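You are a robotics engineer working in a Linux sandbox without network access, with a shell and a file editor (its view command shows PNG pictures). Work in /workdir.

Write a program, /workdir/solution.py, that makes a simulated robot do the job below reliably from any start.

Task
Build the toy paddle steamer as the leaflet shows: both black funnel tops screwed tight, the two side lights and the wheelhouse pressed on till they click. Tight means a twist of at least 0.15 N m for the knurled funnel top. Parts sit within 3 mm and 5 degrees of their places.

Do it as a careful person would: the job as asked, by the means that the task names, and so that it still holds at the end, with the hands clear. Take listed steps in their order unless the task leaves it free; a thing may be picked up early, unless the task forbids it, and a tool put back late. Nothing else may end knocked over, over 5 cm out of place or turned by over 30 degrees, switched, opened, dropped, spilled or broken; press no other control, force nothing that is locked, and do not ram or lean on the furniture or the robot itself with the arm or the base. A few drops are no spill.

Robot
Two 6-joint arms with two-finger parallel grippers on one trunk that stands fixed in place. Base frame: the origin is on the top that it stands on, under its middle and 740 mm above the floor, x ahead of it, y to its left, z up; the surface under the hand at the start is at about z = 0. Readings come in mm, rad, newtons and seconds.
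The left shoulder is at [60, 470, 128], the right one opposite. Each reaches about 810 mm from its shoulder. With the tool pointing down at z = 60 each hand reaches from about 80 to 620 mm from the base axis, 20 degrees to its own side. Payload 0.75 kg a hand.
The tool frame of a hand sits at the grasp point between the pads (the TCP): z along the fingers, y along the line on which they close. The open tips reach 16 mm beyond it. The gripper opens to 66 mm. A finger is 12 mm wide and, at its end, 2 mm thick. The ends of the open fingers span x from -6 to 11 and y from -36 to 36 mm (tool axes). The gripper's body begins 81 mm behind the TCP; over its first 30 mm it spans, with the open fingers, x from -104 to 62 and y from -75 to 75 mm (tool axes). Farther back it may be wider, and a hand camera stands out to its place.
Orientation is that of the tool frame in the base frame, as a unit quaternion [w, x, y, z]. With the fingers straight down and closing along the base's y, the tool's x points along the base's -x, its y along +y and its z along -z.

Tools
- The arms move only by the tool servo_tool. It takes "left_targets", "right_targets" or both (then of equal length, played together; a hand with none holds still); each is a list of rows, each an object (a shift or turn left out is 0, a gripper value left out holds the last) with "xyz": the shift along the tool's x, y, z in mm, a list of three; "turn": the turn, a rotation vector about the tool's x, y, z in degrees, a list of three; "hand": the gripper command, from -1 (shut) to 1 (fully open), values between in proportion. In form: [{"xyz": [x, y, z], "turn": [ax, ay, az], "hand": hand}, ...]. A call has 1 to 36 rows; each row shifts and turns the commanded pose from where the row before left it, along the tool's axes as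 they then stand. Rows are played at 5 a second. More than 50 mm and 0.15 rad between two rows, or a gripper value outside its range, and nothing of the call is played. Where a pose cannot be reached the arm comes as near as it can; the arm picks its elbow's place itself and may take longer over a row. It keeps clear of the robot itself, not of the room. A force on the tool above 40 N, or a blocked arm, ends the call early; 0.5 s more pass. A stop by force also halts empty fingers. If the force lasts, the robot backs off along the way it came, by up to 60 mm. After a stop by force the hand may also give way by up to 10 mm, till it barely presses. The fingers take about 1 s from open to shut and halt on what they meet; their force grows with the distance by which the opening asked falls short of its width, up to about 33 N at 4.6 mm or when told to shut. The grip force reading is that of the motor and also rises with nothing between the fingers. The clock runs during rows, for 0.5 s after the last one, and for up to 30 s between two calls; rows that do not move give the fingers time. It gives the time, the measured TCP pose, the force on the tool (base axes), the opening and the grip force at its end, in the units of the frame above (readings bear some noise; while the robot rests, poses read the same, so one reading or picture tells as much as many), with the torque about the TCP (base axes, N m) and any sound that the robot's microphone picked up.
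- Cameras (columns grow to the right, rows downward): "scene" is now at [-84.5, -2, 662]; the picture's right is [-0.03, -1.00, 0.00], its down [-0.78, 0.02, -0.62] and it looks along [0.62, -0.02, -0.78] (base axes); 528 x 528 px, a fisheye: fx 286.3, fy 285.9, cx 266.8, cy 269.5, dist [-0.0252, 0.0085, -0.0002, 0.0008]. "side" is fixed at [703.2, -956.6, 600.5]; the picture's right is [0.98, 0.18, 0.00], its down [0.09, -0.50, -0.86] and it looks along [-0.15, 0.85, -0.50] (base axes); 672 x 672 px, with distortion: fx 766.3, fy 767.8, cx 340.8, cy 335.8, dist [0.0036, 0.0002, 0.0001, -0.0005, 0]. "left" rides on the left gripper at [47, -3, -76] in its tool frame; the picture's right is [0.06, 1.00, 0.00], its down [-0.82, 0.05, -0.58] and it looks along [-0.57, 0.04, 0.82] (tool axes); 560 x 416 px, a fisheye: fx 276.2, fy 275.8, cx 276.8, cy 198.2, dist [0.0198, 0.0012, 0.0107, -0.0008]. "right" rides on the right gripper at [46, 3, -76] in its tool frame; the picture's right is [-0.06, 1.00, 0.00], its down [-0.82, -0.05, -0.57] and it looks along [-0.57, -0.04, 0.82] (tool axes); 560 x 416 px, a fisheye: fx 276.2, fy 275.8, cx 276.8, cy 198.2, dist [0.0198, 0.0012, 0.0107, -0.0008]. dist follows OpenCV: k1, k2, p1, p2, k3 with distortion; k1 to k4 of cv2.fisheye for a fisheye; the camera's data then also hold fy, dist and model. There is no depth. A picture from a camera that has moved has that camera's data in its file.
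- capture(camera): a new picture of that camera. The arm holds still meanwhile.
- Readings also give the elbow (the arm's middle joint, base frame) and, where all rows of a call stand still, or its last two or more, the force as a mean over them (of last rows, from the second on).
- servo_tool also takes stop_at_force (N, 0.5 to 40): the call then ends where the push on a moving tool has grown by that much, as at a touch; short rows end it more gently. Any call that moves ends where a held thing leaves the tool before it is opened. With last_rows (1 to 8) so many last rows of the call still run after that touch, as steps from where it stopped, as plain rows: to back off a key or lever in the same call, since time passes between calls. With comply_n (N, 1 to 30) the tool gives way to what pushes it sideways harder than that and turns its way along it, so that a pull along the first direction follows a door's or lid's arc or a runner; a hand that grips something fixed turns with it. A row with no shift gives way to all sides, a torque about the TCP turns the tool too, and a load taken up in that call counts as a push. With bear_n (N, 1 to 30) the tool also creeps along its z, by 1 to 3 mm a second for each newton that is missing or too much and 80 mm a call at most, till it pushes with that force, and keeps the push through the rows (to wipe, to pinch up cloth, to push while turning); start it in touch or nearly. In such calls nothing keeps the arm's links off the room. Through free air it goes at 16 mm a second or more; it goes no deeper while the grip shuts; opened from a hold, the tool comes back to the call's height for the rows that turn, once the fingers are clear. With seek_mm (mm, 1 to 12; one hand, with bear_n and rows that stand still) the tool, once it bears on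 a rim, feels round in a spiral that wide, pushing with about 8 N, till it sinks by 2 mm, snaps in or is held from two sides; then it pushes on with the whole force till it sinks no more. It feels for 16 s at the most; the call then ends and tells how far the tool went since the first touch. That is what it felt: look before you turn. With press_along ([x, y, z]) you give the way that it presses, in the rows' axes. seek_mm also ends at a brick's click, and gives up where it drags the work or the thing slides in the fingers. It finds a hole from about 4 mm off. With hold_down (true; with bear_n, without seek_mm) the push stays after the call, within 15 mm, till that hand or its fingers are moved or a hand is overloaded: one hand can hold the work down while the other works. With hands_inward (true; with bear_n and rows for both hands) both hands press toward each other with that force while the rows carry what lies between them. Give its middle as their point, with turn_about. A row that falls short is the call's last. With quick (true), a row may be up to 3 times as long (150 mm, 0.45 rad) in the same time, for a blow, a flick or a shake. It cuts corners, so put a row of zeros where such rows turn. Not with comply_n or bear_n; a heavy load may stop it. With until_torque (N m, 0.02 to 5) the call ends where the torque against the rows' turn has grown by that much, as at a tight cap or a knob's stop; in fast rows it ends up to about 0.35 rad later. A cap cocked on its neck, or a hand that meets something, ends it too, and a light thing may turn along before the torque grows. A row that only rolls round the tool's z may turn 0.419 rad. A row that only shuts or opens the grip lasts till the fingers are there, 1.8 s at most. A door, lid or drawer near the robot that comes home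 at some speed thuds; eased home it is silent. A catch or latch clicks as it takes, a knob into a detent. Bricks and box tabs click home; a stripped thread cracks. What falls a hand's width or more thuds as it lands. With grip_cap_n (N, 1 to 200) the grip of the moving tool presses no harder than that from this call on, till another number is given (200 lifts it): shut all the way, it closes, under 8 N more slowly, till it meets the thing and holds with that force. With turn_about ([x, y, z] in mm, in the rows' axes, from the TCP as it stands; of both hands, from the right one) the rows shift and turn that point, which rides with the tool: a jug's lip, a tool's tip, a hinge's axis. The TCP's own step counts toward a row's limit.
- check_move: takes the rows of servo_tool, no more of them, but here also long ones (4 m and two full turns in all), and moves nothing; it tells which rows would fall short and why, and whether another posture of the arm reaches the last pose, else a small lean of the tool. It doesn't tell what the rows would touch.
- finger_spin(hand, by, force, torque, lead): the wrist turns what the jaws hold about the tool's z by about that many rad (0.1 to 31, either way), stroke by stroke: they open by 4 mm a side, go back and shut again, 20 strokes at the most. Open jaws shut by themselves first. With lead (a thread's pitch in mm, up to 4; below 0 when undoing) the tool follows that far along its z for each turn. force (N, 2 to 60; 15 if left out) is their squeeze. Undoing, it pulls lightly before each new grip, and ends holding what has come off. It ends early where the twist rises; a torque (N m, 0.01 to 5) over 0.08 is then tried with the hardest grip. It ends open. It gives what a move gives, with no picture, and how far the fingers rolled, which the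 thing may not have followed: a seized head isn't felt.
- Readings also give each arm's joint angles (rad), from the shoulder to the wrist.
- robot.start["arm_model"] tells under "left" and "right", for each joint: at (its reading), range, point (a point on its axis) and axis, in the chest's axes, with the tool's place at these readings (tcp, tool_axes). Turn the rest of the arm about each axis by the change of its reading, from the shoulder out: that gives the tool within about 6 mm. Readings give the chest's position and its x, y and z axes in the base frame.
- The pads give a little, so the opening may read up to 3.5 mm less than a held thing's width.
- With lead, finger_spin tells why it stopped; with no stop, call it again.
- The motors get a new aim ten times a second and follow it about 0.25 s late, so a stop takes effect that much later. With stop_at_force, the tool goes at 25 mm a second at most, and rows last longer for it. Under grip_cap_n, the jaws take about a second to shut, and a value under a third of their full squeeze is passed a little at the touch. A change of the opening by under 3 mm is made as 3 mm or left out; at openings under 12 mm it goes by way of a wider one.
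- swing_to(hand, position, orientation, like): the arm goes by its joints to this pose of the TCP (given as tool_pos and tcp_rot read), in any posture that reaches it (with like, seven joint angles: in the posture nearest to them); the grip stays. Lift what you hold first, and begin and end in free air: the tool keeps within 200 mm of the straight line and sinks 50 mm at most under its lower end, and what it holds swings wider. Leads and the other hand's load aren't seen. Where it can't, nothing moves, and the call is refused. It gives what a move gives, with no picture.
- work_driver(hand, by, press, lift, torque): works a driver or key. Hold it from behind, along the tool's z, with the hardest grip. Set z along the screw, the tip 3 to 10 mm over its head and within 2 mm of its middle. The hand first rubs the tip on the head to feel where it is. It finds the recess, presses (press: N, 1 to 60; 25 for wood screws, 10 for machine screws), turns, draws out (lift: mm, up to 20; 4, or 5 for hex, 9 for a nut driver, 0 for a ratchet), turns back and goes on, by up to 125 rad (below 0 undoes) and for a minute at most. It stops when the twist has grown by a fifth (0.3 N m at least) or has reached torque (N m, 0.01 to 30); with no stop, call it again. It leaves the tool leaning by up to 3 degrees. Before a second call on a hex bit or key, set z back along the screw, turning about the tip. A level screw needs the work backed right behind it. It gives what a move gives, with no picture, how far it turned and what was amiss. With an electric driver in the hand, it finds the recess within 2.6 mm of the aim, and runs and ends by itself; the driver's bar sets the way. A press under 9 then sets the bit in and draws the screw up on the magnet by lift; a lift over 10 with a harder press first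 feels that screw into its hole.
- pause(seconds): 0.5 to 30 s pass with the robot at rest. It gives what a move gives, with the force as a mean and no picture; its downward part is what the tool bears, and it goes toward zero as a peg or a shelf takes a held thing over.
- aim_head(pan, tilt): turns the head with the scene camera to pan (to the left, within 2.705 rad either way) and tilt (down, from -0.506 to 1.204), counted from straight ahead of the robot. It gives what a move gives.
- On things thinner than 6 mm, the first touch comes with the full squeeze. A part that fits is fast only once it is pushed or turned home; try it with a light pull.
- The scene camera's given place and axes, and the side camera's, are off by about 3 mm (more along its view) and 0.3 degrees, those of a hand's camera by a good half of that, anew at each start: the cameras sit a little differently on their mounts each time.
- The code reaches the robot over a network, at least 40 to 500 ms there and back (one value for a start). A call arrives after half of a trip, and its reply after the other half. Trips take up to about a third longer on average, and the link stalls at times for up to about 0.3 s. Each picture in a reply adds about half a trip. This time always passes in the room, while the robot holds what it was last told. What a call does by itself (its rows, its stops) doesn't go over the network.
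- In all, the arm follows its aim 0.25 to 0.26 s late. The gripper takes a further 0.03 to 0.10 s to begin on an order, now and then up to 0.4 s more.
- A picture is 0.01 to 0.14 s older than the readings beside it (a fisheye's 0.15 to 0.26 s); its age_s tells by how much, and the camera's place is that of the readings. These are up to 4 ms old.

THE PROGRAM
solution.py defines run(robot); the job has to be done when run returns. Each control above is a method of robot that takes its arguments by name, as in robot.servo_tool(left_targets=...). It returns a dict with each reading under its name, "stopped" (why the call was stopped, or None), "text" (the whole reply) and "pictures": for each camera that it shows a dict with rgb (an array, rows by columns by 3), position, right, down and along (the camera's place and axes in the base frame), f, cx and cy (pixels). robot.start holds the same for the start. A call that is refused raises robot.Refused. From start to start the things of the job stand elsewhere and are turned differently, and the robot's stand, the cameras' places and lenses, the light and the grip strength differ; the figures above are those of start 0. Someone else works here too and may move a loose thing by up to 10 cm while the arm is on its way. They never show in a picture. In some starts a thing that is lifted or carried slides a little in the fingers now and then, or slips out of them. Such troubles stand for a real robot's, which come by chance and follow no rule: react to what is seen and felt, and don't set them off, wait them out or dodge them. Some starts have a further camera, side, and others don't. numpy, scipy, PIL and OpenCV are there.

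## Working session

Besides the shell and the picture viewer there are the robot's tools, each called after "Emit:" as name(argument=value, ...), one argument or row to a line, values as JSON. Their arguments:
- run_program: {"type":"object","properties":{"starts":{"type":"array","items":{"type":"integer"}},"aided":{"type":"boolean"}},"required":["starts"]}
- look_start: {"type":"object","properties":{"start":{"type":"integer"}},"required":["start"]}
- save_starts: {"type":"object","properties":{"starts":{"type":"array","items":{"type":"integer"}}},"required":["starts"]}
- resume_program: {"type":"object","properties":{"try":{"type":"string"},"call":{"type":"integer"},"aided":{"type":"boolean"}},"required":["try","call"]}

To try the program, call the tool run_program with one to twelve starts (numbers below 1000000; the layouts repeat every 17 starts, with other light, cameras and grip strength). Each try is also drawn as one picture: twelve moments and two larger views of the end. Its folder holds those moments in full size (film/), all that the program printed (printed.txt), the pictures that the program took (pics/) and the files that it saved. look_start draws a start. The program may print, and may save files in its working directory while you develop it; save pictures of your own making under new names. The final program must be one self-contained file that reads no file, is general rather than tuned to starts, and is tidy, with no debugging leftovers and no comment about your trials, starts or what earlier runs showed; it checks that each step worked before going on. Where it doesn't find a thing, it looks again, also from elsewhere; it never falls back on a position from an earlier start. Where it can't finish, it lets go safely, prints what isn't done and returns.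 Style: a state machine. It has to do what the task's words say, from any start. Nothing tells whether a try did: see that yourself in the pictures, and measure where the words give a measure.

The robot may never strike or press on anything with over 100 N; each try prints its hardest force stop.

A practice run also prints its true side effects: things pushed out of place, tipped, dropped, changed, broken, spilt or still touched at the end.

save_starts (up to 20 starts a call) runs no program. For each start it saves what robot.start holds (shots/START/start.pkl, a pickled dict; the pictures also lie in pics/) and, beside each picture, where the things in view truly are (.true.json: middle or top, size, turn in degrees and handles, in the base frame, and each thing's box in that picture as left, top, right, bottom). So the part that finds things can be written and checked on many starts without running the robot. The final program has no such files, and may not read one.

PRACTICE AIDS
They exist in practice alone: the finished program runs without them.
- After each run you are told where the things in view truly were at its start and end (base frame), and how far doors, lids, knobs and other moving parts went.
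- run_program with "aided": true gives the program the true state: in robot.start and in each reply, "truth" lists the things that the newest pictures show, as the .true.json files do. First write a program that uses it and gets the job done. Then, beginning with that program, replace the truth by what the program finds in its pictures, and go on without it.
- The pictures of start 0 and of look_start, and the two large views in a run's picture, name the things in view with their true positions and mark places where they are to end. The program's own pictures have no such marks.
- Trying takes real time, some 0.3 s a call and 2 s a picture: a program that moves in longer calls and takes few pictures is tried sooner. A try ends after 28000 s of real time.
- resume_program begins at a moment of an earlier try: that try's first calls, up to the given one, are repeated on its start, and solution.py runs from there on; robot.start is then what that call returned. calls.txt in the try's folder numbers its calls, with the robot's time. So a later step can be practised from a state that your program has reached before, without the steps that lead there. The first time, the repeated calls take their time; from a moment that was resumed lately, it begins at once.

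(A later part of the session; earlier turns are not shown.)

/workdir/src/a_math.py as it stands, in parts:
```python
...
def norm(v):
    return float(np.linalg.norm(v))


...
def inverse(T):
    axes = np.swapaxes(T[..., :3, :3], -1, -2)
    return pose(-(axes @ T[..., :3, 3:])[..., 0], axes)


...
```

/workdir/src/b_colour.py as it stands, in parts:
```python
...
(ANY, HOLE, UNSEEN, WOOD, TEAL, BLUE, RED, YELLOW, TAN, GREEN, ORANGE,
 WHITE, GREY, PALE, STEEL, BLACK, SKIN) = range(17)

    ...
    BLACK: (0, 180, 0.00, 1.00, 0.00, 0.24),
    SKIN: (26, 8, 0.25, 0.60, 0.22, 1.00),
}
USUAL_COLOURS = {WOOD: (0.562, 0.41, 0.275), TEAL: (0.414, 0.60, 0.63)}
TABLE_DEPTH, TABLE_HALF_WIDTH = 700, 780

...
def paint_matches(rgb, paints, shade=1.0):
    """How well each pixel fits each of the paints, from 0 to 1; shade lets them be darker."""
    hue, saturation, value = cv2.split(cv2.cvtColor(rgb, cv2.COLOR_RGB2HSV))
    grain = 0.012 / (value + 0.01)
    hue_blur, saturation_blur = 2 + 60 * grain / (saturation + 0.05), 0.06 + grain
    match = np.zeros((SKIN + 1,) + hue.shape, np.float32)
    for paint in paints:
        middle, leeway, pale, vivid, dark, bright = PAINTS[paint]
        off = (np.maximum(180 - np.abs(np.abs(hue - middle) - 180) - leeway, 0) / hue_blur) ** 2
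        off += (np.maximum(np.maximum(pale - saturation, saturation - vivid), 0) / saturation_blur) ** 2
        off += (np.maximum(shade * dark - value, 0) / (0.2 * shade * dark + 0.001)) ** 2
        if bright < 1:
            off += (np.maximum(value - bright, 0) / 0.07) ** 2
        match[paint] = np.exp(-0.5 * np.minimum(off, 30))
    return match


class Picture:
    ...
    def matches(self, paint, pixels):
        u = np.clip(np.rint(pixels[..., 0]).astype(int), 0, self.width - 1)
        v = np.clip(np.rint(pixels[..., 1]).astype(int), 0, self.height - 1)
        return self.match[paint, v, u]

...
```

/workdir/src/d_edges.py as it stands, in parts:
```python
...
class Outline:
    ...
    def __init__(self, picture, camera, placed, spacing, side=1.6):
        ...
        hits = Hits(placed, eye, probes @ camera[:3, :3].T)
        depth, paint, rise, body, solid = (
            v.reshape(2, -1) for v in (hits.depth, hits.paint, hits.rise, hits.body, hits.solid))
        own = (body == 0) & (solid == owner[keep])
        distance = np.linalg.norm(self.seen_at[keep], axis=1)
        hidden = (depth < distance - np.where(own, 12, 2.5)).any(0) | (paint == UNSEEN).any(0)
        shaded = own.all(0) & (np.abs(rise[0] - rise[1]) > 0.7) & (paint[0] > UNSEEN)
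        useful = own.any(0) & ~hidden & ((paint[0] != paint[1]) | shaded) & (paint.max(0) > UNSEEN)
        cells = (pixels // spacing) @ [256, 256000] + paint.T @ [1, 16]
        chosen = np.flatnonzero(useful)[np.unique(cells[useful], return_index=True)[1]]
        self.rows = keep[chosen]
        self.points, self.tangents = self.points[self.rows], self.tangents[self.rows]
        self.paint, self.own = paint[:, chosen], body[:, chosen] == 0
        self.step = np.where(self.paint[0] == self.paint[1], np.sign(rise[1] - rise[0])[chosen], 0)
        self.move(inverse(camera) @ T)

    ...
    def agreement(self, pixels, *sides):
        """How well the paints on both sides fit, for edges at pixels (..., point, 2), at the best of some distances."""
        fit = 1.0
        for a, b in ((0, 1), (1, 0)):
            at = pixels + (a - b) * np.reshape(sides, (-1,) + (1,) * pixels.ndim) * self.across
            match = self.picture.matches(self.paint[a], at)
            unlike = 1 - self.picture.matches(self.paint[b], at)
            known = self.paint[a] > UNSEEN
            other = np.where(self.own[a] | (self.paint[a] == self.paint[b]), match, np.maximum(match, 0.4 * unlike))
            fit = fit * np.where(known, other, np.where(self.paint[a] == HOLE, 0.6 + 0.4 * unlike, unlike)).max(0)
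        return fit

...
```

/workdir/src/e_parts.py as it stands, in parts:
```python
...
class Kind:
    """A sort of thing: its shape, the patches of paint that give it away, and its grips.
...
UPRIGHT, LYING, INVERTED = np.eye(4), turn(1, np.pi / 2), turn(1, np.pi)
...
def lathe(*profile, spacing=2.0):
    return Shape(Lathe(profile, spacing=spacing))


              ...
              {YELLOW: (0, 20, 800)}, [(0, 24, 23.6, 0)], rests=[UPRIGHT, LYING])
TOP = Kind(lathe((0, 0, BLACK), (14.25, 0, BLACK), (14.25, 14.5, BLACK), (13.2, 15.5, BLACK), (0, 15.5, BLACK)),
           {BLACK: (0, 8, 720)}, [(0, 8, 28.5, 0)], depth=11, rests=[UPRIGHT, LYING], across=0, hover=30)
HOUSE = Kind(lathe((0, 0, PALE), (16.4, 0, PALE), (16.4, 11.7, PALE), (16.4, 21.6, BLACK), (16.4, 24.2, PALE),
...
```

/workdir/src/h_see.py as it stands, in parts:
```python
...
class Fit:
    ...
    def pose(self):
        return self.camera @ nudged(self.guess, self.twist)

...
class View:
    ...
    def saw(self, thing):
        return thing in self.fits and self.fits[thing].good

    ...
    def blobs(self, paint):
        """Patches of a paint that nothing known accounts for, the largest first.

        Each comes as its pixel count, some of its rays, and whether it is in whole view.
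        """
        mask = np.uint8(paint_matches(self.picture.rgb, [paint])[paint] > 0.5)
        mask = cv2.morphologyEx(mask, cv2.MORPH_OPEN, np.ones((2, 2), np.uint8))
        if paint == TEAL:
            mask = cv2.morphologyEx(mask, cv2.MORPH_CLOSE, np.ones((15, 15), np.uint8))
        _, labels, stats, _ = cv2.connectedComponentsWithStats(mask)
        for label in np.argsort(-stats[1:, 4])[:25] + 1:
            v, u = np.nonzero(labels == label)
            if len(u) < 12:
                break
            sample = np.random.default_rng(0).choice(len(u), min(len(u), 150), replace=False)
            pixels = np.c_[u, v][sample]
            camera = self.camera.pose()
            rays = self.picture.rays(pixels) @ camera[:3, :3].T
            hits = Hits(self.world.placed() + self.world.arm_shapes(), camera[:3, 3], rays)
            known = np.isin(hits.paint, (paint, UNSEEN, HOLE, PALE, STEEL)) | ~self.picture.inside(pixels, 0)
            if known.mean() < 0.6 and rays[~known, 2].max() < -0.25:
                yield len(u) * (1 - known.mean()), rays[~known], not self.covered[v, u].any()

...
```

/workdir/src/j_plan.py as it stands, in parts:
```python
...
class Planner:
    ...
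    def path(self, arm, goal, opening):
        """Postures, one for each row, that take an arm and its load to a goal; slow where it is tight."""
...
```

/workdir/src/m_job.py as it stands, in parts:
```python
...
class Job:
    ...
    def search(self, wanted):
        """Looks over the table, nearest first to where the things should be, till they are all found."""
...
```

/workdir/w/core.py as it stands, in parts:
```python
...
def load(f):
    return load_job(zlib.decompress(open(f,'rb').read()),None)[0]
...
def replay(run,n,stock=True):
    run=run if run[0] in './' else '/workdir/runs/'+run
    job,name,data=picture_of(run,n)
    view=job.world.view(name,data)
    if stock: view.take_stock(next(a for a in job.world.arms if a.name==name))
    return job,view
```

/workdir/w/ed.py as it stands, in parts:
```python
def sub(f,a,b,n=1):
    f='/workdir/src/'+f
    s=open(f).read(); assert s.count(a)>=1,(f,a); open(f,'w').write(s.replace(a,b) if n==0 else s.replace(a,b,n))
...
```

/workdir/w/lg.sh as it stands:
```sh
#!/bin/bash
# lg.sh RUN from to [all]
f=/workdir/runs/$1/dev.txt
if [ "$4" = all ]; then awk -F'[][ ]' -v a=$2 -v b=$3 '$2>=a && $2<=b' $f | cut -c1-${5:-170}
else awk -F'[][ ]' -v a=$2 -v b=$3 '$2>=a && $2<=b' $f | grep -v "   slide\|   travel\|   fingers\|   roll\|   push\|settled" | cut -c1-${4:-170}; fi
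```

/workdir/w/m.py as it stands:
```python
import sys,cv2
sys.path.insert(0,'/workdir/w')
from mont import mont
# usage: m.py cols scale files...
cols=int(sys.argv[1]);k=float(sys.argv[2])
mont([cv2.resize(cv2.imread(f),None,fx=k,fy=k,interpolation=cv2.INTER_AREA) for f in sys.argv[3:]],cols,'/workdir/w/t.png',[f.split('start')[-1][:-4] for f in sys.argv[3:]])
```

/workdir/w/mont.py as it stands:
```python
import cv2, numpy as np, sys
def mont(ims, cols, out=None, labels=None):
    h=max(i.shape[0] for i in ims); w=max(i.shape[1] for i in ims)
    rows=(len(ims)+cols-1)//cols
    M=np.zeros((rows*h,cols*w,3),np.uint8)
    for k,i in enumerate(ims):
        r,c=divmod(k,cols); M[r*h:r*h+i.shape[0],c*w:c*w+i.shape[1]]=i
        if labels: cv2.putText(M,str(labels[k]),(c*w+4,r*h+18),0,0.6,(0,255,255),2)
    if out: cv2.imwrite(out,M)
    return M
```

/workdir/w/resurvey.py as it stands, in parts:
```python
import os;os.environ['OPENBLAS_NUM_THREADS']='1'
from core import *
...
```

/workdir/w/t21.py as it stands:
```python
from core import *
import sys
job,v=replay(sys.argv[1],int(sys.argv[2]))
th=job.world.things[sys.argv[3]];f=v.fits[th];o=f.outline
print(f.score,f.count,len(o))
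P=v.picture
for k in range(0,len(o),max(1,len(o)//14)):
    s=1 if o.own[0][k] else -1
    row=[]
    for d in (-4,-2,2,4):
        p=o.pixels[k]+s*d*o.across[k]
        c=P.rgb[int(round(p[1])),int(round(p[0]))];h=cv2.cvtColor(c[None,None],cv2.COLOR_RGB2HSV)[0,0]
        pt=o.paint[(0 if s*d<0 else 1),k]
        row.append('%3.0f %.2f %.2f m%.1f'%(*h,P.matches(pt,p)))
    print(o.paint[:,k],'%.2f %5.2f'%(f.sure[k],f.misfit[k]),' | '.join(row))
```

```bash
cd /workdir/w; r=../runs/021_start22; python m.py 2 0.6 $r/v031.jpg $r/v033.jpg $r/v034.jpg $r/v035.jpg; ./lg.sh 021_start22 155 168 all 200
```

```text
[155 277]   look v032 left foretop:0.93 sailor:0.76 wheelho:0.78 captain:0.60 liferin:0.80 afttop:0.94 smalltr:0.43
[155 277]   FLIPPED green light
[155 277]   plan green light left cost 4.3 lean 30 griptilt 30 w 16.0 at [641. 102.  27.] stop None 0.2s
[155 277] TAKE green light try 2.0 h -29.4 [354.8 -66.8  88. ]
[156 280]     travel l 8 at [622. 118.  67.] q [-54  87  81  -8  93   8] off [-0.5  2.3  0.7] bias [ 1  4  0  0 -4  2]
[158 281]   look v033 left captain:0.63 wheelho:0.59 greenli:0.80 smalltr:0.66
[159 283]     slide l by [  9.4 -10.2 -23.3] off [ 0.1  1.1 -2.3] ang 7 F [-15.9  10.1   0.2]
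[159 283]     settled 1.5 in 0 off [ 0.1  1.1 -2.3] ang 7
[160 285]     slide l by [  7.2  -6.4 -13.3] off [ 0.4  0.  -2.3] ang 2 F [-17.1  11.4  -0.1]
[160 285]     settled 0.9 in 0 off [ 0.4  0.  -2.3] ang 2
[161 286]     fingers 0.0 -> 14.8
[162 288]     slide l by [-0. -0. 25.] off [-1.2  0.2 -3.4] ang 10 F [-0.3  0.  -7.1]
[164 289]   look v034 left captain:0.00! greenli:0.48 smalltr:0.25!
[164 289] INSERT green light try 2.0 h -4.6 [354.8 -66.8  88. ]
[165 294]     travel l 20 at [398. -10.  83.] q [-97  54 137   8  70 -23] off [ 3.  -1.   6.1] bias [ -1  -3   8   1 -10  -3]
[167 295]   look v035 left hull:0.60 boiler:0.69 greenli:0.42! forefun:0.00! foretop:0.00! bigtray:0.70 smalltr:0.08!
[167 295] SETBACK the boat is not where it was
[167 295] RECOVER green light try 2.0 h 26.6 [347.5 -86.2  99.3]
[168 298]     slide l by [-0. -0. 25.] off [-1.8  0.2 -5.5] ang 12 F [ 0.9 -0.9 -7.7]
```

View /workdir/w/t.png

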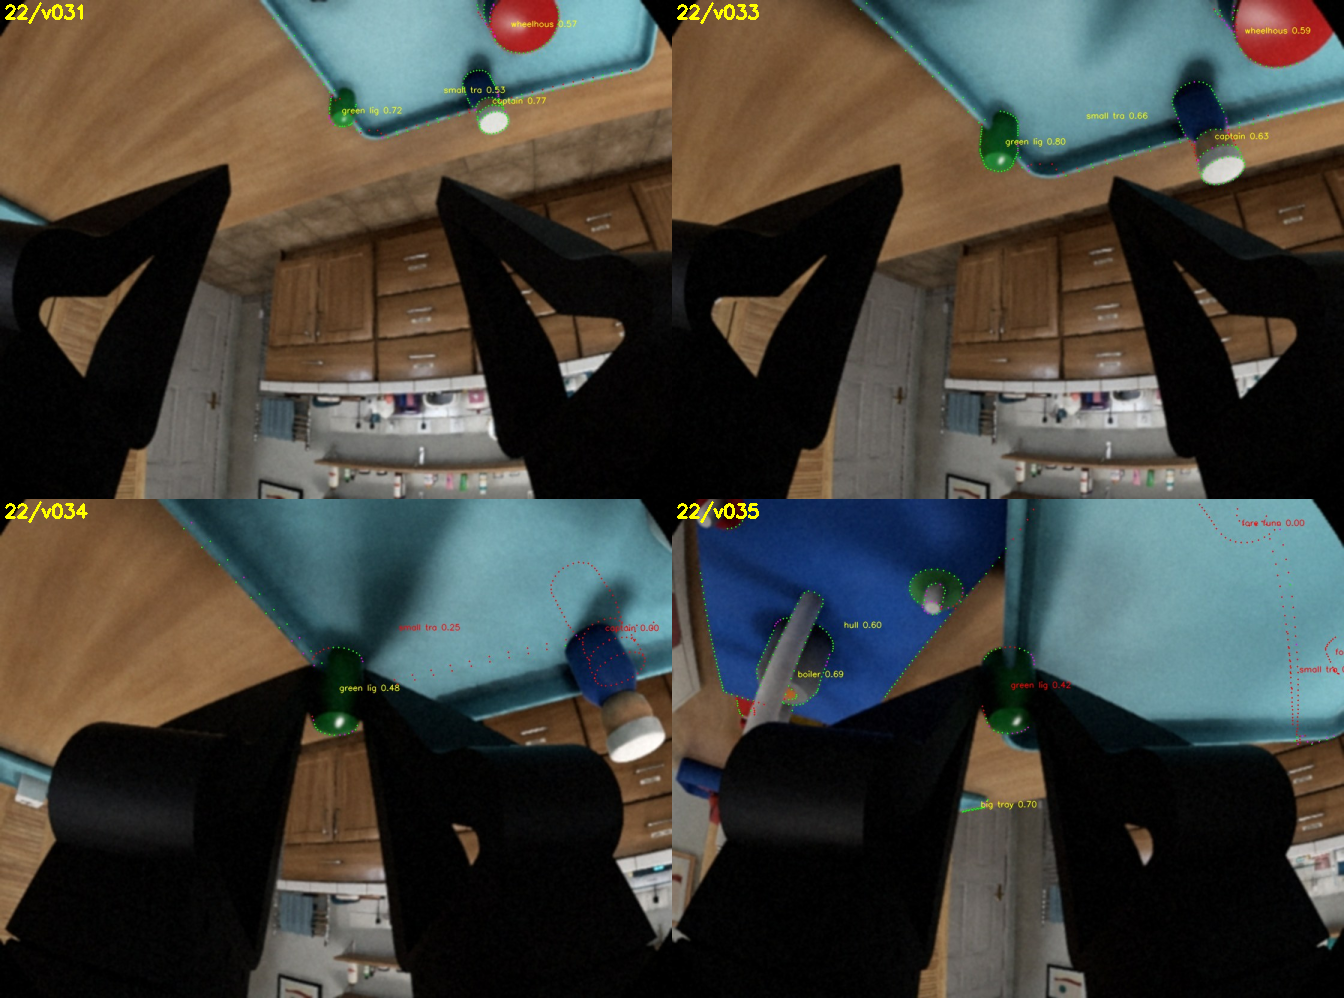

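```bash
cd /workdir/w; r=../runs/021_start22; python m.py 2 0.6 $r/v036.jpg $r/v037.jpg $r/v038.jpg $r/v039.jpg; ./lg.sh 021_start22 168 182 all 200; ls ../shots; python - <<'E'
import json,glob
for s in range(17):
    th={}
    for f in glob.glob(f'/workdir/shots/{s}/pics/*.true.json'):
        for t in json.load(open(f))['things']: th[(t['name'],tuple(t['centre']))]=t
    if s in(5,2):
        for t in th.values(): print(s,t['name'],t['centre'],t['size'],t['yaw'])
E
```

```text
[168 298]     slide l by [-0. -0. 25.] off [-1.8  0.2 -5.5] ang 12 F [ 0.9 -0.9 -7.7]
[170 299]   look v036 left hull:0.71 boiler:0.77 greenli:0.40! foretop:0.00! bigtray:0.68 smalltr:0.12!
[170 299] SET_DOWN green light try 3.0 h 46.8 [347.6 -87.4  99.3]
[171 302]     travel l 6 at [448.  -2.  60.] q [-94  66 125  26  73 -58] off [ 0.8 -3.9 14.5] bias [ 0  0  7  3 -7 -4]
[173 303]   look v037 left hull:0.60 greenli:0.54 foretop:0.00! paddlew:0.16! captain:0.03!
[174 305]     slide l by [ -2.    4.5 -33.9] off [ 5.  -5.1 14.3] ang 39 F [0.  0.8 8.3]
[175 306]     slide l by [ -5.    5.1 -14.3] off [ 3.6 -3.8  8. ] ang 29 F [ 7.5 -8.4  9.3]
[176 307]     slide l by [-3.6  3.8 -8. ] off [ 2.6 -2.8  8.1] ang 24 F [ 2.  -2.1  8.9]
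[176 307]     settled 1.5 in 2 off [ 2.6 -2.8  8.1] ang 24
[177 309]     slide l by [ -2.6   2.8 -14.6] off [ 2.4 -2.5 14.4] ang 25 F [ 0.   0.9 19. ] touch
[178 310]     fingers 24.4 -> 24.9
[179 312]     slide l by [-19.5  11.2  39. ] off [ -5.2   6.5 -15.8] ang 42 F [ 8.8 -9.3 -2.7]
[181 314]   look v038 left hull:0.53 forefun:0.00! greenli:0.36! wheelho:0.00! redligh:0.08! smalltr:0.15! -['fore funnel']
[181 314] CHOOSE green light try 3.0 h -33.9 [339.6 -90.9 105.2]
[181 314]   course (8, [array([340., -91., 105.]), array([388., -43.,  99.])]) cost now 10.1 0.9s
[181 314] TOW green light try 4.0 h -33.9 [339.6 -90.9 105.2]
[181 314]   towing hull right cost 2.7 lean 10 griptilt 10 w 9.1 at [333. -63. 106.] stop None (8, [array([340., -91., 105.]), array([388., -43.,  99.])])
[182 323]     travel l 22 at [359. 477. 236.] q [  0 -18 175   0 159   1] off [ 0.7  1.  -2.6] bias [-2  6  6 -3  7  3]
0
1
10
11
12
13
14
15
16
2
3
4
5
6
7
8
9
2 steamer hull [510.0, -86.0, 68.0] [318.0, 100.0, 135.0] -8.0
2 toy boiler [542.0, -380.0, 25.0] [28.0, 28.0, 41.0] 94.0
2 paddle wheel [637.0, -375.0, 27.0] [47.0, 47.0, 82.0] 94.0
2 steamer deck [449.0, -501.0, 27.0] [240.0, 58.0, 28.0] 96.0
2 steamer cabin [647.0, -506.0, 21.0] [134.0, 46.0, 34.0] 94.0
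2 cabin roof [552.0, -503.0, 21.0] [146.0, 56.0, 18.0] 94.0
2 steamer funnel [353.0, 83.0, 20.0] [24.0, 23.0, 40.0] 141.0
2 steamer funnel [437.0, 190.0, 24.0] [24.0, 23.0, 40.0] 77.0
2 life ring [521.0, 251.0, 9.0] [35.0, 33.0, 9.0] 163.0
2 flag mast [458.0, 257.0, 54.0] [18.0, 18.0, 100.0] 90.0
2 toy captain [601.0, 190.0, 23.0] [19.0, 19.0, 38.0] -131.0
2 toy sailor [581.0, 257.0, 23.0] [19.0, 19.0, 38.0] 90.0
2 knurled funnel top [464.0, 118.0, 12.0] [29.0, 29.0, 16.0] -141.0
2 knurled funnel top [657.0, 80.0, 8.0] [29.0, 29.0, 16.0] -56.0
2 red side light [567.0, 125.0, 12.0] [16.0, 16.0, 23.0] -172.0
2 green side light [533.0, 126.0, 12.0] [16.0, 16.0, 23.0] 169.0
5 steamer hull [600.0, -97.0, 68.0] [318.0, 100.0, 135.0] -68.0
5 toy boiler [534.0, -374.0, 25.0] [28.0, 28.0, 41.0] 93.0
5 paddle wheel [629.0, -370.0, 27.0] [47.0, 47.0, 82.0] 93.0
5 steamer deck [373.0, -488.0, 22.0] [240.0, 58.0, 28.0] -82.0
5 steamer cabin [637.0, -502.0, 21.0] [134.0, 46.0, 34.0] 93.0
5 cabin roof [542.0, -497.0, 21.0] [146.0, 56.0, 18.0] 93.0
5 steamer funnel [409.0, 69.0, 20.0] [24.0, 23.0, 40.0] 47.0
5 steamer funnel [458.0, 156.0, 24.0] [24.0, 23.0, 40.0] -30.0
5 life ring [589.0, 263.0, 9.0] [35.0, 33.0, 9.0] 15.0
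5 flag mast [458.0, 257.0, 54.0] [18.0, 18.0, 100.0] 90.0
5 toy captain [666.0, 177.0, 23.0] [19.0, 19.0, 38.0] 170.0
5 toy sailor [562.0, 191.0, 23.0] [19.0, 19.0, 38.0] -161.0
5 knurled funnel top [564.0, 127.0, 12.0] [29.0, 29.0, 16.0] -89.0
5 knurled funnel top [519.0, 195.0, 12.0] [29.0, 29.0, 16.0] 90.0
5 red side light [526.0, 144.0, 12.0] [16.0, 16.0, 23.0] -150.0
5 green side light [643.0, 97.0, 17.0] [16.0, 16.0, 23.0] 135.0
```

View /workdir/w/t.png

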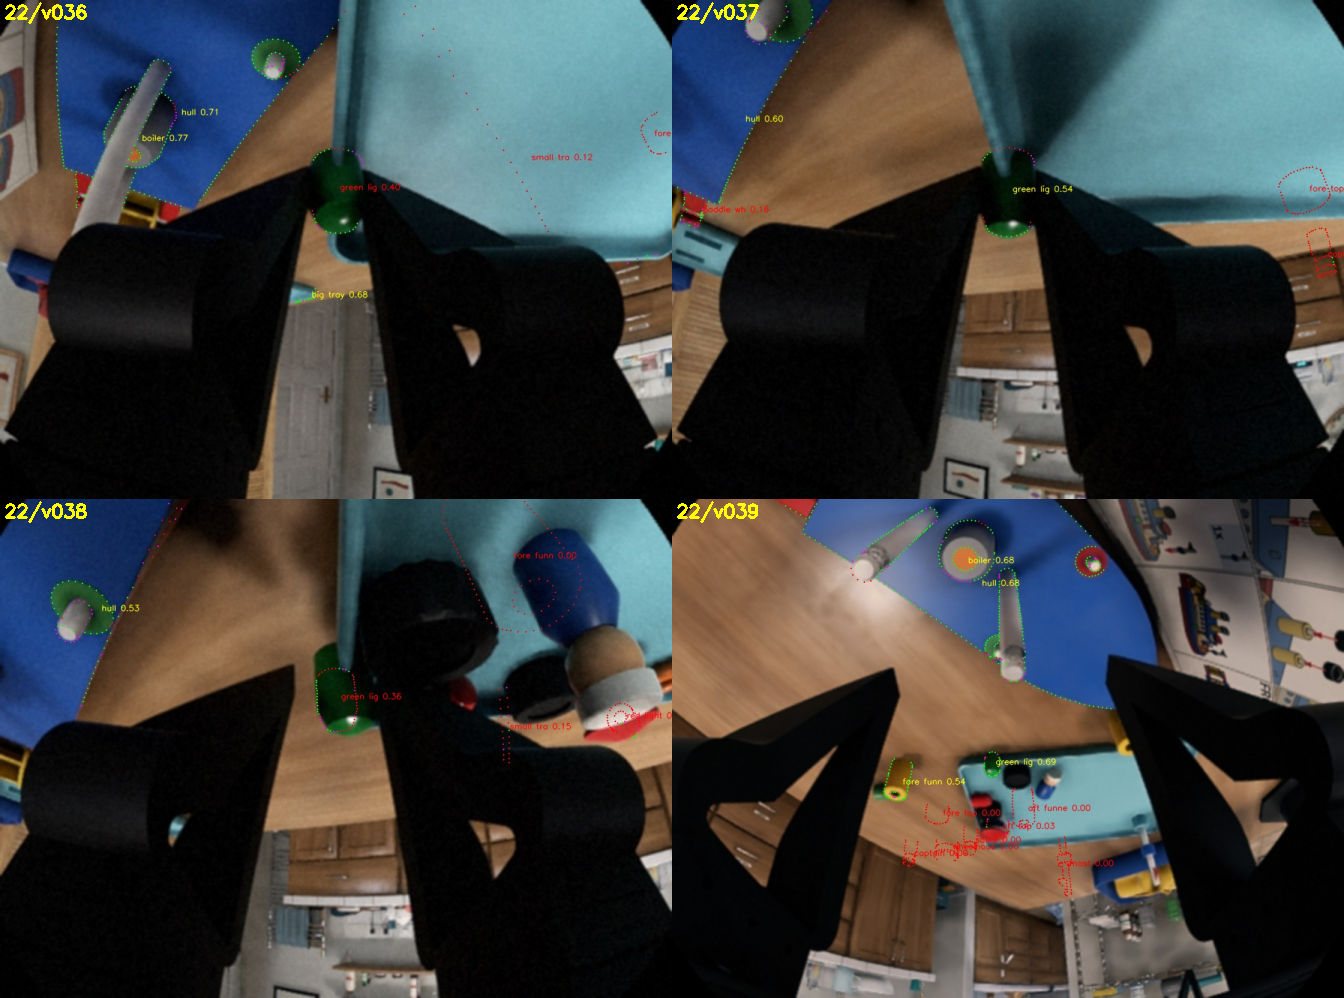

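```bash
cd /workdir/w; python t21.py 021_start21 34 "red light"; python t21.py 021_start18 116 "aft top"; python t21.py 021_start18 140 "fore top"; cat tune.py | head -50
```

```text
0.37033167079175267 44.183014 45
[3 6] 0.30 -0.13   3 0.98 0.21 m1.0 |   2 0.97 0.20 m1.0 |   3 0.94 0.05 m0.1 |   8 0.90 0.02 m0.0
[3 6] 0.31 -0.49 360 0.98 0.19 m1.0 |   2 0.90 0.17 m1.0 | 358 0.98 0.02 m0.0 | 344 0.66 0.02 m0.0
[3 6] 0.31 -0.62 360 0.98 0.19 m1.0 | 360 0.98 0.18 m1.0 |   4 0.85 0.03 m0.0 |  36 0.82 0.01 m0.0
[3 6] 0.31 -0.34 358 0.92 0.20 m1.0 |   2 0.87 0.19 m1.0 |   2 0.94 0.03 m0.0 |   1 0.89 0.03 m0.0
[3 6] 0.18  0.16   6 0.90 0.22 m1.0 |  12 0.85 0.23 m0.6 |  26 0.70 0.19 m1.0 |  24 0.64 0.23 m1.0
[3 6] 0.27  0.57   2 0.97 0.17 m1.0 |   0 0.95 0.14 m1.0 |  19 0.84 0.06 m0.3 |  18 0.66 0.07 m0.8
[3 6] 0.18  1.02   1 0.96 0.18 m1.0 | 359 0.89 0.17 m1.0 |  10 0.90 0.04 m0.0 |  29 0.63 0.06 m0.4
[3 6] 0.33  0.47 358 0.98 0.27 m1.0 |   1 0.96 0.23 m1.0 |  12 0.92 0.03 m0.0 |  17 0.67 0.03 m0.0
[6 4] 0.34 -1.08 359 0.90 0.23 m1.0 |   0 0.67 0.17 m1.0 |  37 0.50 0.01 m0.0 | 137 0.52 0.03 m0.1
[6 4] 0.74  0.09   0 0.97 0.24 m1.0 | 359 0.79 0.22 m1.0 |  13 0.52 0.04 m0.0 | 192 0.72 0.04 m0.9
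[6 4] 0.83  0.21   2 0.94 0.26 m1.0 |   2 0.85 0.25 m1.0 |   3 0.69 0.05 m0.0 | 184 0.62 0.04 m0.9
[4 6] 0.36  0.08 359 0.85 0.33 m1.0 |   2 0.84 0.30 m1.0 |  16 0.52 0.02 m0.0 |  14 0.87 0.01 m0.0
[6 4] 0.91  0.33   2 0.91 0.29 m1.0 | 360 0.84 0.28 m1.0 | 351 0.63 0.04 m0.0 | 191 0.63 0.05 m1.0
[6 4] 0.37  0.17   1 0.89 0.34 m1.0 | 359 0.76 0.34 m1.0 | 359 0.90 0.03 m0.0 | 194 0.68 0.03 m0.3
[6 4] 0.37  0.46   1 0.91 0.35 m1.0 | 359 0.82 0.35 m1.0 |   5 0.84 0.06 m0.0 |  92 0.35 0.02 m0.0
0.3628815969874602 38.0 38
[ 4 15] 0.00  0.02  16 0.08 0.57 m0.0 | 344 0.00 0.40 m0.1 | 194 0.82 0.11 m0.8 | 186 0.82 0.09 m0.8
[ 4 15] 0.54 -2.03  27 0.07 0.59 m0.0 |  21 0.10 0.41 m0.1 | 199 0.53 0.06 m1.0 | 196 0.65 0.08 m1.0
[ 4 15] 0.00  0.03  34 0.08 0.60 m0.0 |  33 0.06 0.47 m0.0 | 201 0.27 0.05 m1.0 | 203 0.71 0.07 m0.9
[ 4 15] 0.39 -0.18   8 0.07 0.55 m0.0 | 130 0.04 0.33 m0.4 | 190 0.40 0.51 m1.0 | 189 0.47 0.41 m1.0
[ 4 15] 0.00  0.02  20 0.06 0.52 m0.0 | 221 0.02 0.38 m0.1 | 191 0.26 1.02 m1.0 | 189 0.30 1.08 m1.0
[ 4 15] 0.62 -2.34  25 0.07 0.61 m0.0 |  40 0.07 0.52 m0.0 | 187 0.55 0.23 m1.0 | 199 0.94 0.08 m0.5
[ 4 15] 0.32  0.44  32 0.07 0.46 m0.0 | 167 0.10 0.34 m0.3 | 188 0.28 1.16 m1.0 | 189 0.29 1.17 m1.0
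[ 4 15] 0.43 -0.14  12 0.06 0.59 m0.0 | 167 0.08 0.33 m0.4 | 188 0.27 0.92 m1.0 | 187 0.30 0.97 m1.0
[ 4 15] 0.00  0.04  22 0.06 0.57 m0.0 | 176 0.13 0.43 m0.0 | 186 0.25 1.19 m1.0 | 187 0.26 1.16 m1.0
[ 4 15] 0.00  0.05  23 0.08 0.56 m0.0 | 113 0.02 0.42 m0.0 | 190 0.27 1.23 m1.0 | 190 0.27 1.28 m1.0
[ 4 15] 0.57  0.57   8 0.05 0.44 m0.0 | 182 0.17 0.31 m0.6 | 189 0.31 1.25 m1.0 | 188 0.32 1.27 m1.0
[ 4 15] 0.83  0.14  31 0.08 0.43 m0.0 | 177 0.13 0.28 m0.8 | 189 0.31 1.18 m1.0 | 188 0.34 1.21 m1.0
[ 4 15] 0.99 -0.21  18 0.09 0.41 m0.1 | 158 0.06 0.22 m1.0 | 189 0.32 0.99 m1.0 | 189 0.33 1.18 m1.0
[ 4 15] 0.00  0.06  28 0.08 0.50 m0.0 | 183 0.19 0.45 m0.0 | 188 0.28 1.32 m1.0 | 188 0.30 1.32 m1.0
[ 4 15] 0.61  0.10  36 0.07 0.49 m0.0 | 151 0.11 0.31 m0.6 | 187 0.28 1.27 m1.0 | 188 0.30 1.28 m1.0
[15  4] 0.78  0.09  26 0.11 0.41 m0.1 |  44 0.02 0.28 m0.8 | 191 0.43 0.48 m1.0 | 188 0.42 0.54 m1.0
[15  4] 0.78  0.05  26 0.11 0.41 m0.1 |  44 0.02 0.28 m0.8 | 191 0.43 0.48 m1.0 | 187 0.44 0.50 m1.0
[ 4 15] 0.99 -0.25  13 0.09 0.45 m0.0 | 142 0.04 0.27 m0.9 | 189 0.32 1.02 m1.0 | 189 0.33 1.17 m1.0
[ 4 15] 0.97 -0.02  19 0.07 0.43 m0.0 |  60 0.04 0.25 m1.0 | 190 0.43 0.44 m1.0 | 190 0.44 0.49 m1.0
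0.34933995510837845 36.175117 50
[ 3 15] 0.00 -1.10  35 0.62 0.01 m1.0 |  11 0.82 0.01 m1.0 |  18 0.59 0.05 m0.1 |  21 0.85 0.05 m0.2
[ 3 15] 0.23 -3.41 339 0.65 0.02 m1.0 |  15 0.48 0.05 m1.0 |  15 0.79 0.06 m0.3 |  21 0.76 0.08 m0.9
[ 3 15] 0.00 -1.23  28 0.86 0.02 m1.0 |   1 0.70 0.02 m1.0 |  15 0.64 0.03 m0.0 |   8 0.69 0.04 m0.0
[ 3 15] 0.00 -1.25  24 0.57 0.02 m1.0 |  19 0.78 0.02 m1.0 |  22 0.83 0.04 m0.0 |  15 0.74 0.05 m0.1
[ 3 15] 0.87  0.21  15 0.34 0.02 m1.0 |  27 0.90 0.05 m1.0 |  28 0.57 0.26 m1.0 |  28 0.53 0.31 m1.0
[ 3 15] 0.32  0.45  26 0.58 0.04 m1.0 |  12 0.91 0.02 m1.0 |  21 0.75 0.07 m0.6 |  22 0.76 0.09 m0.9
[ 3 15] 0.32 -0.96  13 0.76 0.02 m1.0 |  38 0.54 0.03 m1.0 |  16 0.64 0.06 m0.4 |  18 0.78 0.08 m0.8
[15  3] 0.89 -0.60  23 0.10 0.20 m1.0 |  17 0.06 0.19 m1.0 |  26 0.30 0.26 m1.0 |  27 0.24 0.67 m0.7
[ 3 15] 0.95  0.07  15 0.12 0.21 m1.0 |  14 0.11 0.21 m1.0 |  29 0.28 0.28 m1.0 |  28 0.21 0.77 m0.5
[ 3 15] 0.19 -1.75  24 0.74 0.12 m1.0 |  26 0.78 0.14 m1.0 |  29 0.75 0.18 m0.9 |  27 0.66 0.20 m1.0
[ 3 15] 0.44  0.06  15 0.10 0.21 m1.0 |  22 0.12 0.21 m1.0 |  30 0.21 0.33 m0.6 |  30 0.15 0.83 m0.1
[ 3 15] 0.27  0.46  26 0.70 0.17 m1.0 |  26 0.71 0.21 m1.0 |  27 0.67 0.27 m1.0 |  27 0.64 0.30 m1.0
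[ 3 15] 0.40 -0.92  18 0.12 0.18 m1.0 |  22 0.15 0.17 m1.0 |  31 0.13 0.93 m0.0 |  32 0.13 1.04 m0.0
[ 3 15] 0.49 -2.44  24 0.64 0.12 m1.0 |  26 0.70 0.15 m1.0 |  27 0.73 0.23 m1.0 |  27 0.67 0.29 m1.0
[ 3 15] 0.52  1.75  22 0.14 0.14 m1.0 |   8 0.13 0.13 m1.0 |  27 0.18 0.70 m0.3 |  27 0.19 0.85 m0.3
[ 3 15] 0.40  0.42  26 0.17 0.12 m1.0 |  25 0.34 0.12 m1.0 |  28 0.19 0.79 m0.4 |  28 0.21 0.79 m0.5
[ 3 15] 0.82  1.27  23 0.41 0.05 m1.0 |  29 0.36 0.15 m1.0 |  26 0.25 0.52 m0.8 |  25 0.28 0.54 m1.0
from core import *
import re
def views(runs,pattern,most=14,stock=True):
    out=[]
    for run in runs:
        ns=[int(m.group(1)) for l in open(f'/workdir/runs/{run}/dev.txt') for m in [re.search(r'look v(\d+)',l)] if m and re.search(pattern,l)]
        out+=[(run,n) for n in ns]
    return out
def tune(vs,name,make,p,steps,rounds=3,sig=(1.0,.006)):
    """vs: replayed (job,view); name: thing; make(p)->Shape"""
    def total(p):
        sh=make(p);s=[]
        for job,view in vs:
            th=job.world.things[name];body=job.world.body(th);body[0]=(sh,body[0][1])
            f=Fit(view.picture,view.camera.pose(),body,th.pose(),view.around(th),np.diag(sigmas(*sig)**2)*.05,np.diag(sigmas(*sig)**2))
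            s.append(f.score)
        return np.mean(s)
    best=total(p);print('start',round(best,3))
    for st in steps:
        for k in p:
            for d in (st,-st):
                moved=False
                while True:
                    q=dict(p);q[k]+=d
                    try: v=total(q)
                    except Exception: break
                    if v>best+.0008: best,p,moved=v,q,True
                    else: break
                if moved: break
        print(st,round(best,3),{k:round(v,1) for k,v in p.items()},flush=True)
    return p
```

```bash
cd /workdir/w; cat ed.py; cat > reg.py <<'E'
# reg.py OUT : replays a sample of looks and stores the fits
import os;os.environ['OPENBLAS_NUM_THREADS']='1'
from core import *
import sys,re
out={}
part=int(sys.argv[2])
runs=sorted(glob.glob('/workdir/runs/021_*'))
extra={'021_start21':[34],'021_start18':list(range(112,142,2)),'021_start30':[38,39,46,50]}
for run in runs[part::2]:
    ns=[int(m.group(1)) for l in open(run+'/dev.txt') for m in [re.search(r'look v(\d+)',l)] if m]
    if 'start22' in run or 'start17' in run: ns=ns[:30]
    for n in sorted(set(ns[3::9]+extra.get(os.path.basename(run),[]))):
        try: job,v=replay(run,n)
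        except Exception as e: print(run,n,repr(e));continue
        out[os.path.basename(run),n]={t.name:(v.fits[t].score if t in v.fits else -1,v.saw(t),t.found,inverse(v.camera.pose())@t.pose(),v.fits[t].count if t in v.fits else 0) for t in job.world.things.values()}
pickle.dump(out,open(f'reg_{sys.argv[1]}_{part}.pkl','wb'))
E
cat > regcmp.py <<'E'
import pickle,sys,numpy as np,collections
L=lambda n:{**pickle.load(open(f'reg_{n}_0.pkl','rb')),**pickle.load(open(f'reg_{n}_1.pkl','rb'))}
A,B=L(sys.argv[1]),L(sys.argv[2]);S=collections.defaultdict(list)
for k in A:
    for n,a in A[k].items():
        b=B[k][n];d=np.linalg.norm(a[3][:3,3]-b[3][:3,3])
        if a[4]>22 and b[4]>22: S[n].append((a[0],b[0],a[1],b[1],d))
        if a[2]!=b[2] or (d>3 and a[2] and (a[1] or b[1]) and np.linalg.norm(a[3][:3,3])<260 and 'tray' not in n): print(k,n,'found',a[2],b[2],'score %.2f %.2f d %.1f'%(a[0],b[0],d))
for n,s in S.items():
    s=np.array(s,float);print('%-13s n %3d score %.2f -> %.2f  p10 %.2f -> %.2f good %3d -> %3d  d50 %.2f'%(n,len(s),*s[:,:2].mean(0),*np.percentile(s[:,:2],10,axis=0),*s[:,2:4].sum(0),np.median(s[:,4])))
E
time (python reg.py a 0 & python reg.py a 1; wait)
```

```text
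def sub(f,a,b,n=1):
    f='/workdir/src/'+f
    s=open(f).read(); assert s.count(a)>=1,(f,a); open(f,'w').write(s.replace(a,b) if n==0 else s.replace(a,b,n))
def cut(f,a,b,new):
    f='/workdir/src/'+f
    s=open(f).read(); i=s.index(a); j=s.index(b,i) if b else len(s); open(f,'w').write(s[:i]+new+s[j:])
real	1m12.204s
user	1m53.418s
sys	0m0.915s
```

```bash
cd /workdir/w; cp -r ../src ../old/src_021; cat > e.py <<'E'
from ed import *
sub('b_colour.py',''' WHITE, GREY, PALE, STEEL, BLACK, SKIN) = range(17)''',''' WHITE, GREY, PALE, STEEL, BLACK, SKIN, GLOSSY_BLACK, SHADOW) = range(19)''')
sub('b_colour.py','''    SKIN: (26, 8, 0.25, 0.60, 0.22, 1.00),
''','''    SKIN: (26, 8, 0.25, 0.60, 0.22, 1.00),
    GLOSSY_BLACK: (0, 180, 0.00, 0.10, 0.00, 0.58),
    SHADOW: (0, 180, 0.00, 1.00, 0.00, 0.00),
''')
sub('b_colour.py','(SKIN + 1,)','(SHADOW + 1,)')
sub('b_colour.py','''        match[paint] = np.exp(-0.5 * np.minimum(off, 30))
''','''        match[paint] = np.exp(-0.5 * np.minimum(off, 30))
    match[GLOSSY_BLACK] = np.maximum(match[GLOSSY_BLACK], match[BLACK])
''')
sub('d_edges.py','(pixels // spacing) @ [256, 256000] + paint.T @ [1, 16]','(pixels // spacing) @ [400, 400000] + paint.T @ [1, 20]')
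sub('d_edges.py','''            other = np.where(self.own[a] | (self.paint[a] == self.paint[b]), match, np.maximum(match, 0.4 * unlike))
''','''            background = np.maximum(match, (0.4 + 0.5 * self.picture.matches(SHADOW, at)) * unlike)
            other = np.where(self.own[a] | (self.paint[a] == self.paint[b]), match, background)
''')
sub('e_parts.py','''TOP = Kind(lathe((0, 0, BLACK), (14.25, 0, BLACK), (14.25, 14.5, BLACK), (13.2, 15.5, BLACK), (0, 15.5, BLACK)),
           {BLACK: (0, 8, 720)}, [(0, 8, 28.5, 0)], depth=11, rests=[UPRIGHT, LYING], across=0, hover=30)''',
'''TOP = Kind(lathe(*[(r, z, GLOSSY_BLACK) for r, z in ((0, 0), (14.25, 0), (14.25, 14.5), (13.2, 15.5), (0, 15.5))]),
           {BLACK: (0, 8, 720), GLOSSY_BLACK: (0, 8, 720)}, [(0, 8, 28.5, 0)], depth=11, rests=[UPRIGHT, LYING],
           across=0, hover=30)''')
sub('h_see.py','''known = np.isin(hits.paint, (paint, UNSEEN, HOLE, PALE, STEEL))''','''known = np.isin(hits.paint, (paint, UNSEEN, HOLE, PALE, STEEL) + (GLOSSY_BLACK,) * (paint == BLACK))''')
E
python e.py; time (python reg.py b 0 & python reg.py b 1; wait); python regcmp.py a b
```

```text
('021_start18', 134) fore top found False True score -1.00 0.70 d 307.3
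hull          n 138 score 0.63 -> 0.66  p10 0.49 -> 0.51 good 138 -> 138  d50 0.02
big tray      n  83 score 0.61 -> 0.61  p10 0.40 -> 0.37 good  82 ->  80  d50 0.03
boiler        n  31 score 0.61 -> 0.61  p10 0.42 -> 0.42 good  28 ->  28  d50 0.02
paddle wheel  n  54 score 0.61 -> 0.65  p10 0.51 -> 0.56 good  52 ->  54  d50 0.02
deck          n  95 score 0.64 -> 0.65  p10 0.41 -> 0.42 good  86 ->  88  d50 0.02
cabin         n  40 score 0.66 -> 0.66  p10 0.41 -> 0.41 good  35 ->  35  d50 0.01
roof          n  86 score 0.69 -> 0.69  p10 0.55 -> 0.54 good  84 ->  84  d50 0.01
small tray    n 122 score 0.55 -> 0.55  p10 0.40 -> 0.36 good 120 -> 114  d50 0.02
green light   n  17 score 0.73 -> 0.73  p10 0.64 -> 0.65 good  17 ->  17  d50 0.02
red light     n  35 score 0.70 -> 0.73  p10 0.42 -> 0.52 good  31 ->  33  d50 0.02
aft top       n  55 score 0.83 -> 0.85  p10 0.61 -> 0.68 good  53 ->  55  d50 0.01
wheelhouse    n  68 score 0.71 -> 0.71  p10 0.60 -> 0.60 good  68 ->  68  d50 0.01
sailor        n  56 score 0.67 -> 0.67  p10 0.51 -> 0.52 good  54 ->  55  d50 0.01
captain       n  78 score 0.68 -> 0.68  p10 0.49 -> 0.49 good  76 ->  76  d50 0.01
life ring     n  59 score 0.75 -> 0.76  p10 0.55 -> 0.59 good  59 ->  59  d50 0.01
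aft funnel    n  45 score 0.73 -> 0.73  p10 0.62 -> 0.62 good  44 ->  44  d50 0.02
fore top      n  51 score 0.79 -> 0.79  p10 0.63 -> 0.62 good  47 ->  48  d50 0.01
mast          n  57 score 0.58 -> 0.58  p10 0.44 -> 0.45 good  54 ->  54  d50 0.02
fore funnel   n  43 score 0.75 -> 0.75  p10 0.63 -> 0.63 good  43 ->  43  d50 0.01
real	1m10.816s
user	1m56.121s
sys	0m0.945s
```

```bash
cd /workdir/w; python - <<'E'
import pickle,numpy as np
L=lambda n:{**pickle.load(open(f'reg_{n}_0.pkl','rb')),**pickle.load(open(f'reg_{n}_1.pkl','rb'))}
A,B=L('a'),L('b')
for k in A:
    for n in A[k]:
        a,b=A[k][n],B[k][n]
        if a[0]-b[0]>.06: print(k,n,'%.2f %.2f cnt %d %d d %.1f'%(a[0],b[0],a[4],b[4],np.linalg.norm(a[3][:3,3]-b[3][:3,3])))
for k in [('021_start21',34),('021_start18',116),('021_start18',140),('021_start30',38)]:
    print(k,[(n,round(A[k][n][0],2),round(B[k][n][0],2)) for n in A[k] if 'top' in n or 'light' in n])
E
```

```text
('021_start20', 22) big tray 0.69 0.36 cnt 63 117 d 0.0
('021_start20', 49) small tray 0.61 0.51 cnt 23 13 d 0.3
('021_start20', 94) big tray 0.46 0.25 cnt 85 57 d 0.1
('021_start20', 103) big tray 0.45 0.12 cnt 88 47 d 0.1
('021_start20', 175) big tray 0.76 0.60 cnt 76 96 d 0.2
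('021_start20', 175) small tray 0.50 0.29 cnt 43 81 d 0.1
('021_start22', 22) small tray 0.49 0.37 cnt 140 13 d 0.1
('021_start24', 31) small tray 0.42 0.31 cnt 31 44 d 0.3
('021_start24', 85) small tray 0.48 0.39 cnt 42 74 d 0.0
('021_start24', 85) green light 0.66 0.54 cnt 13 14 d 0.2
('021_start24', 103) small tray 0.40 0.26 cnt 60 96 d 0.1
('021_start24', 112) wheelhouse 0.59 0.52 cnt 46 46 d 0.5
('021_start24', 121) small tray 0.53 0.47 cnt 79 53 d 0.0
('021_start24', 157) big tray 0.57 0.47 cnt 103 122 d 0.1
('021_start26', 4) small tray 0.60 0.50 cnt 145 145 d 0.1
('021_start29', 13) small tray 0.42 0.30 cnt 13 19 d 0.0
('021_start29', 112) fore funnel 0.31 0.00 cnt 21 0 d 0.0
('021_start18', 67) big tray 0.79 0.70 cnt 129 140 d 0.0
('021_start18', 76) small tray 0.44 0.04 cnt 43 21 d 0.1
('021_start18', 94) small tray 0.17 0.00 cnt 18 0 d 0.0
('021_start18', 114) small tray 0.47 0.00 cnt 44 0 d 0.0
('021_start18', 120) small tray 0.94 0.46 cnt 12 24 d 0.0
('021_start18', 121) small tray 0.79 0.67 cnt 16 29 d 0.1
('021_start18', 126) small tray 0.50 0.35 cnt 45 37 d 0.1
('021_start18', 132) big tray 0.58 0.52 cnt 145 159 d 0.2
('021_start18', 136) small tray 0.71 0.17 cnt 74 85 d 0.1
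('021_start18', 148) fore funnel 0.38 0.30 cnt 26 15 d 0.0
('021_start23', 13) big tray 0.50 0.37 cnt 68 87 d 0.1
('021_start23', 13) small tray 0.57 0.44 cnt 180 221 d 0.0
('021_start23', 13) paddle wheel 0.58 0.51 cnt 30 29 d 1.6
('021_start23', 121) small tray 0.69 0.45 cnt 48 71 d 0.0
('021_start23', 130) aft top 0.91 0.71 cnt 25 25 d 0.0
('021_start23', 139) fore top 0.67 0.59 cnt 22 20 d 0.0
('021_start25', 40) small tray 0.58 0.42 cnt 46 43 d 0.3
('021_start25', 49) big tray 0.19 0.07 cnt 21 12 d 0.1
('021_start25', 103) small tray 0.42 0.33 cnt 116 144 d 0.0
('021_start28', 49) small tray 0.38 0.30 cnt 31 36 d 0.3
('021_start28', 121) fore top 0.66 0.58 cnt 50 45 d 0.4
('021_start28', 139) captain 0.42 0.33 cnt 52 56 d 1.4
('021_start28', 148) big tray 0.84 0.75 cnt 69 81 d 0.0
('021_start21', 34) [('green light', -1, -1), ('red light', np.float64(0.37), np.float64(0.62)), ('aft top', np.float64(0.95), np.float64(0.95)), ('fore top', 0.0, 0.0)]
('021_start18', 116) [('green light', -1, -1), ('red light', -1, -1), ('aft top', np.float64(0.36), np.float64(0.87)), ('fore top', -1, -1)]
('021_start18', 140) [('green light', np.float64(0.26), np.float64(0.44)), ('red light', -1, -1), ('aft top', -1, -1), ('fore top', np.float64(0.35), np.float64(0.36))]
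('021_start30', 38) [('green light', 0.0, 0.0), ('red light', np.float64(0.76), np.float64(0.75)), ('aft top', np.float64(0.96), np.float64(0.96)), ('fore top', np.float64(0.88), np.float64(0.89))]
```

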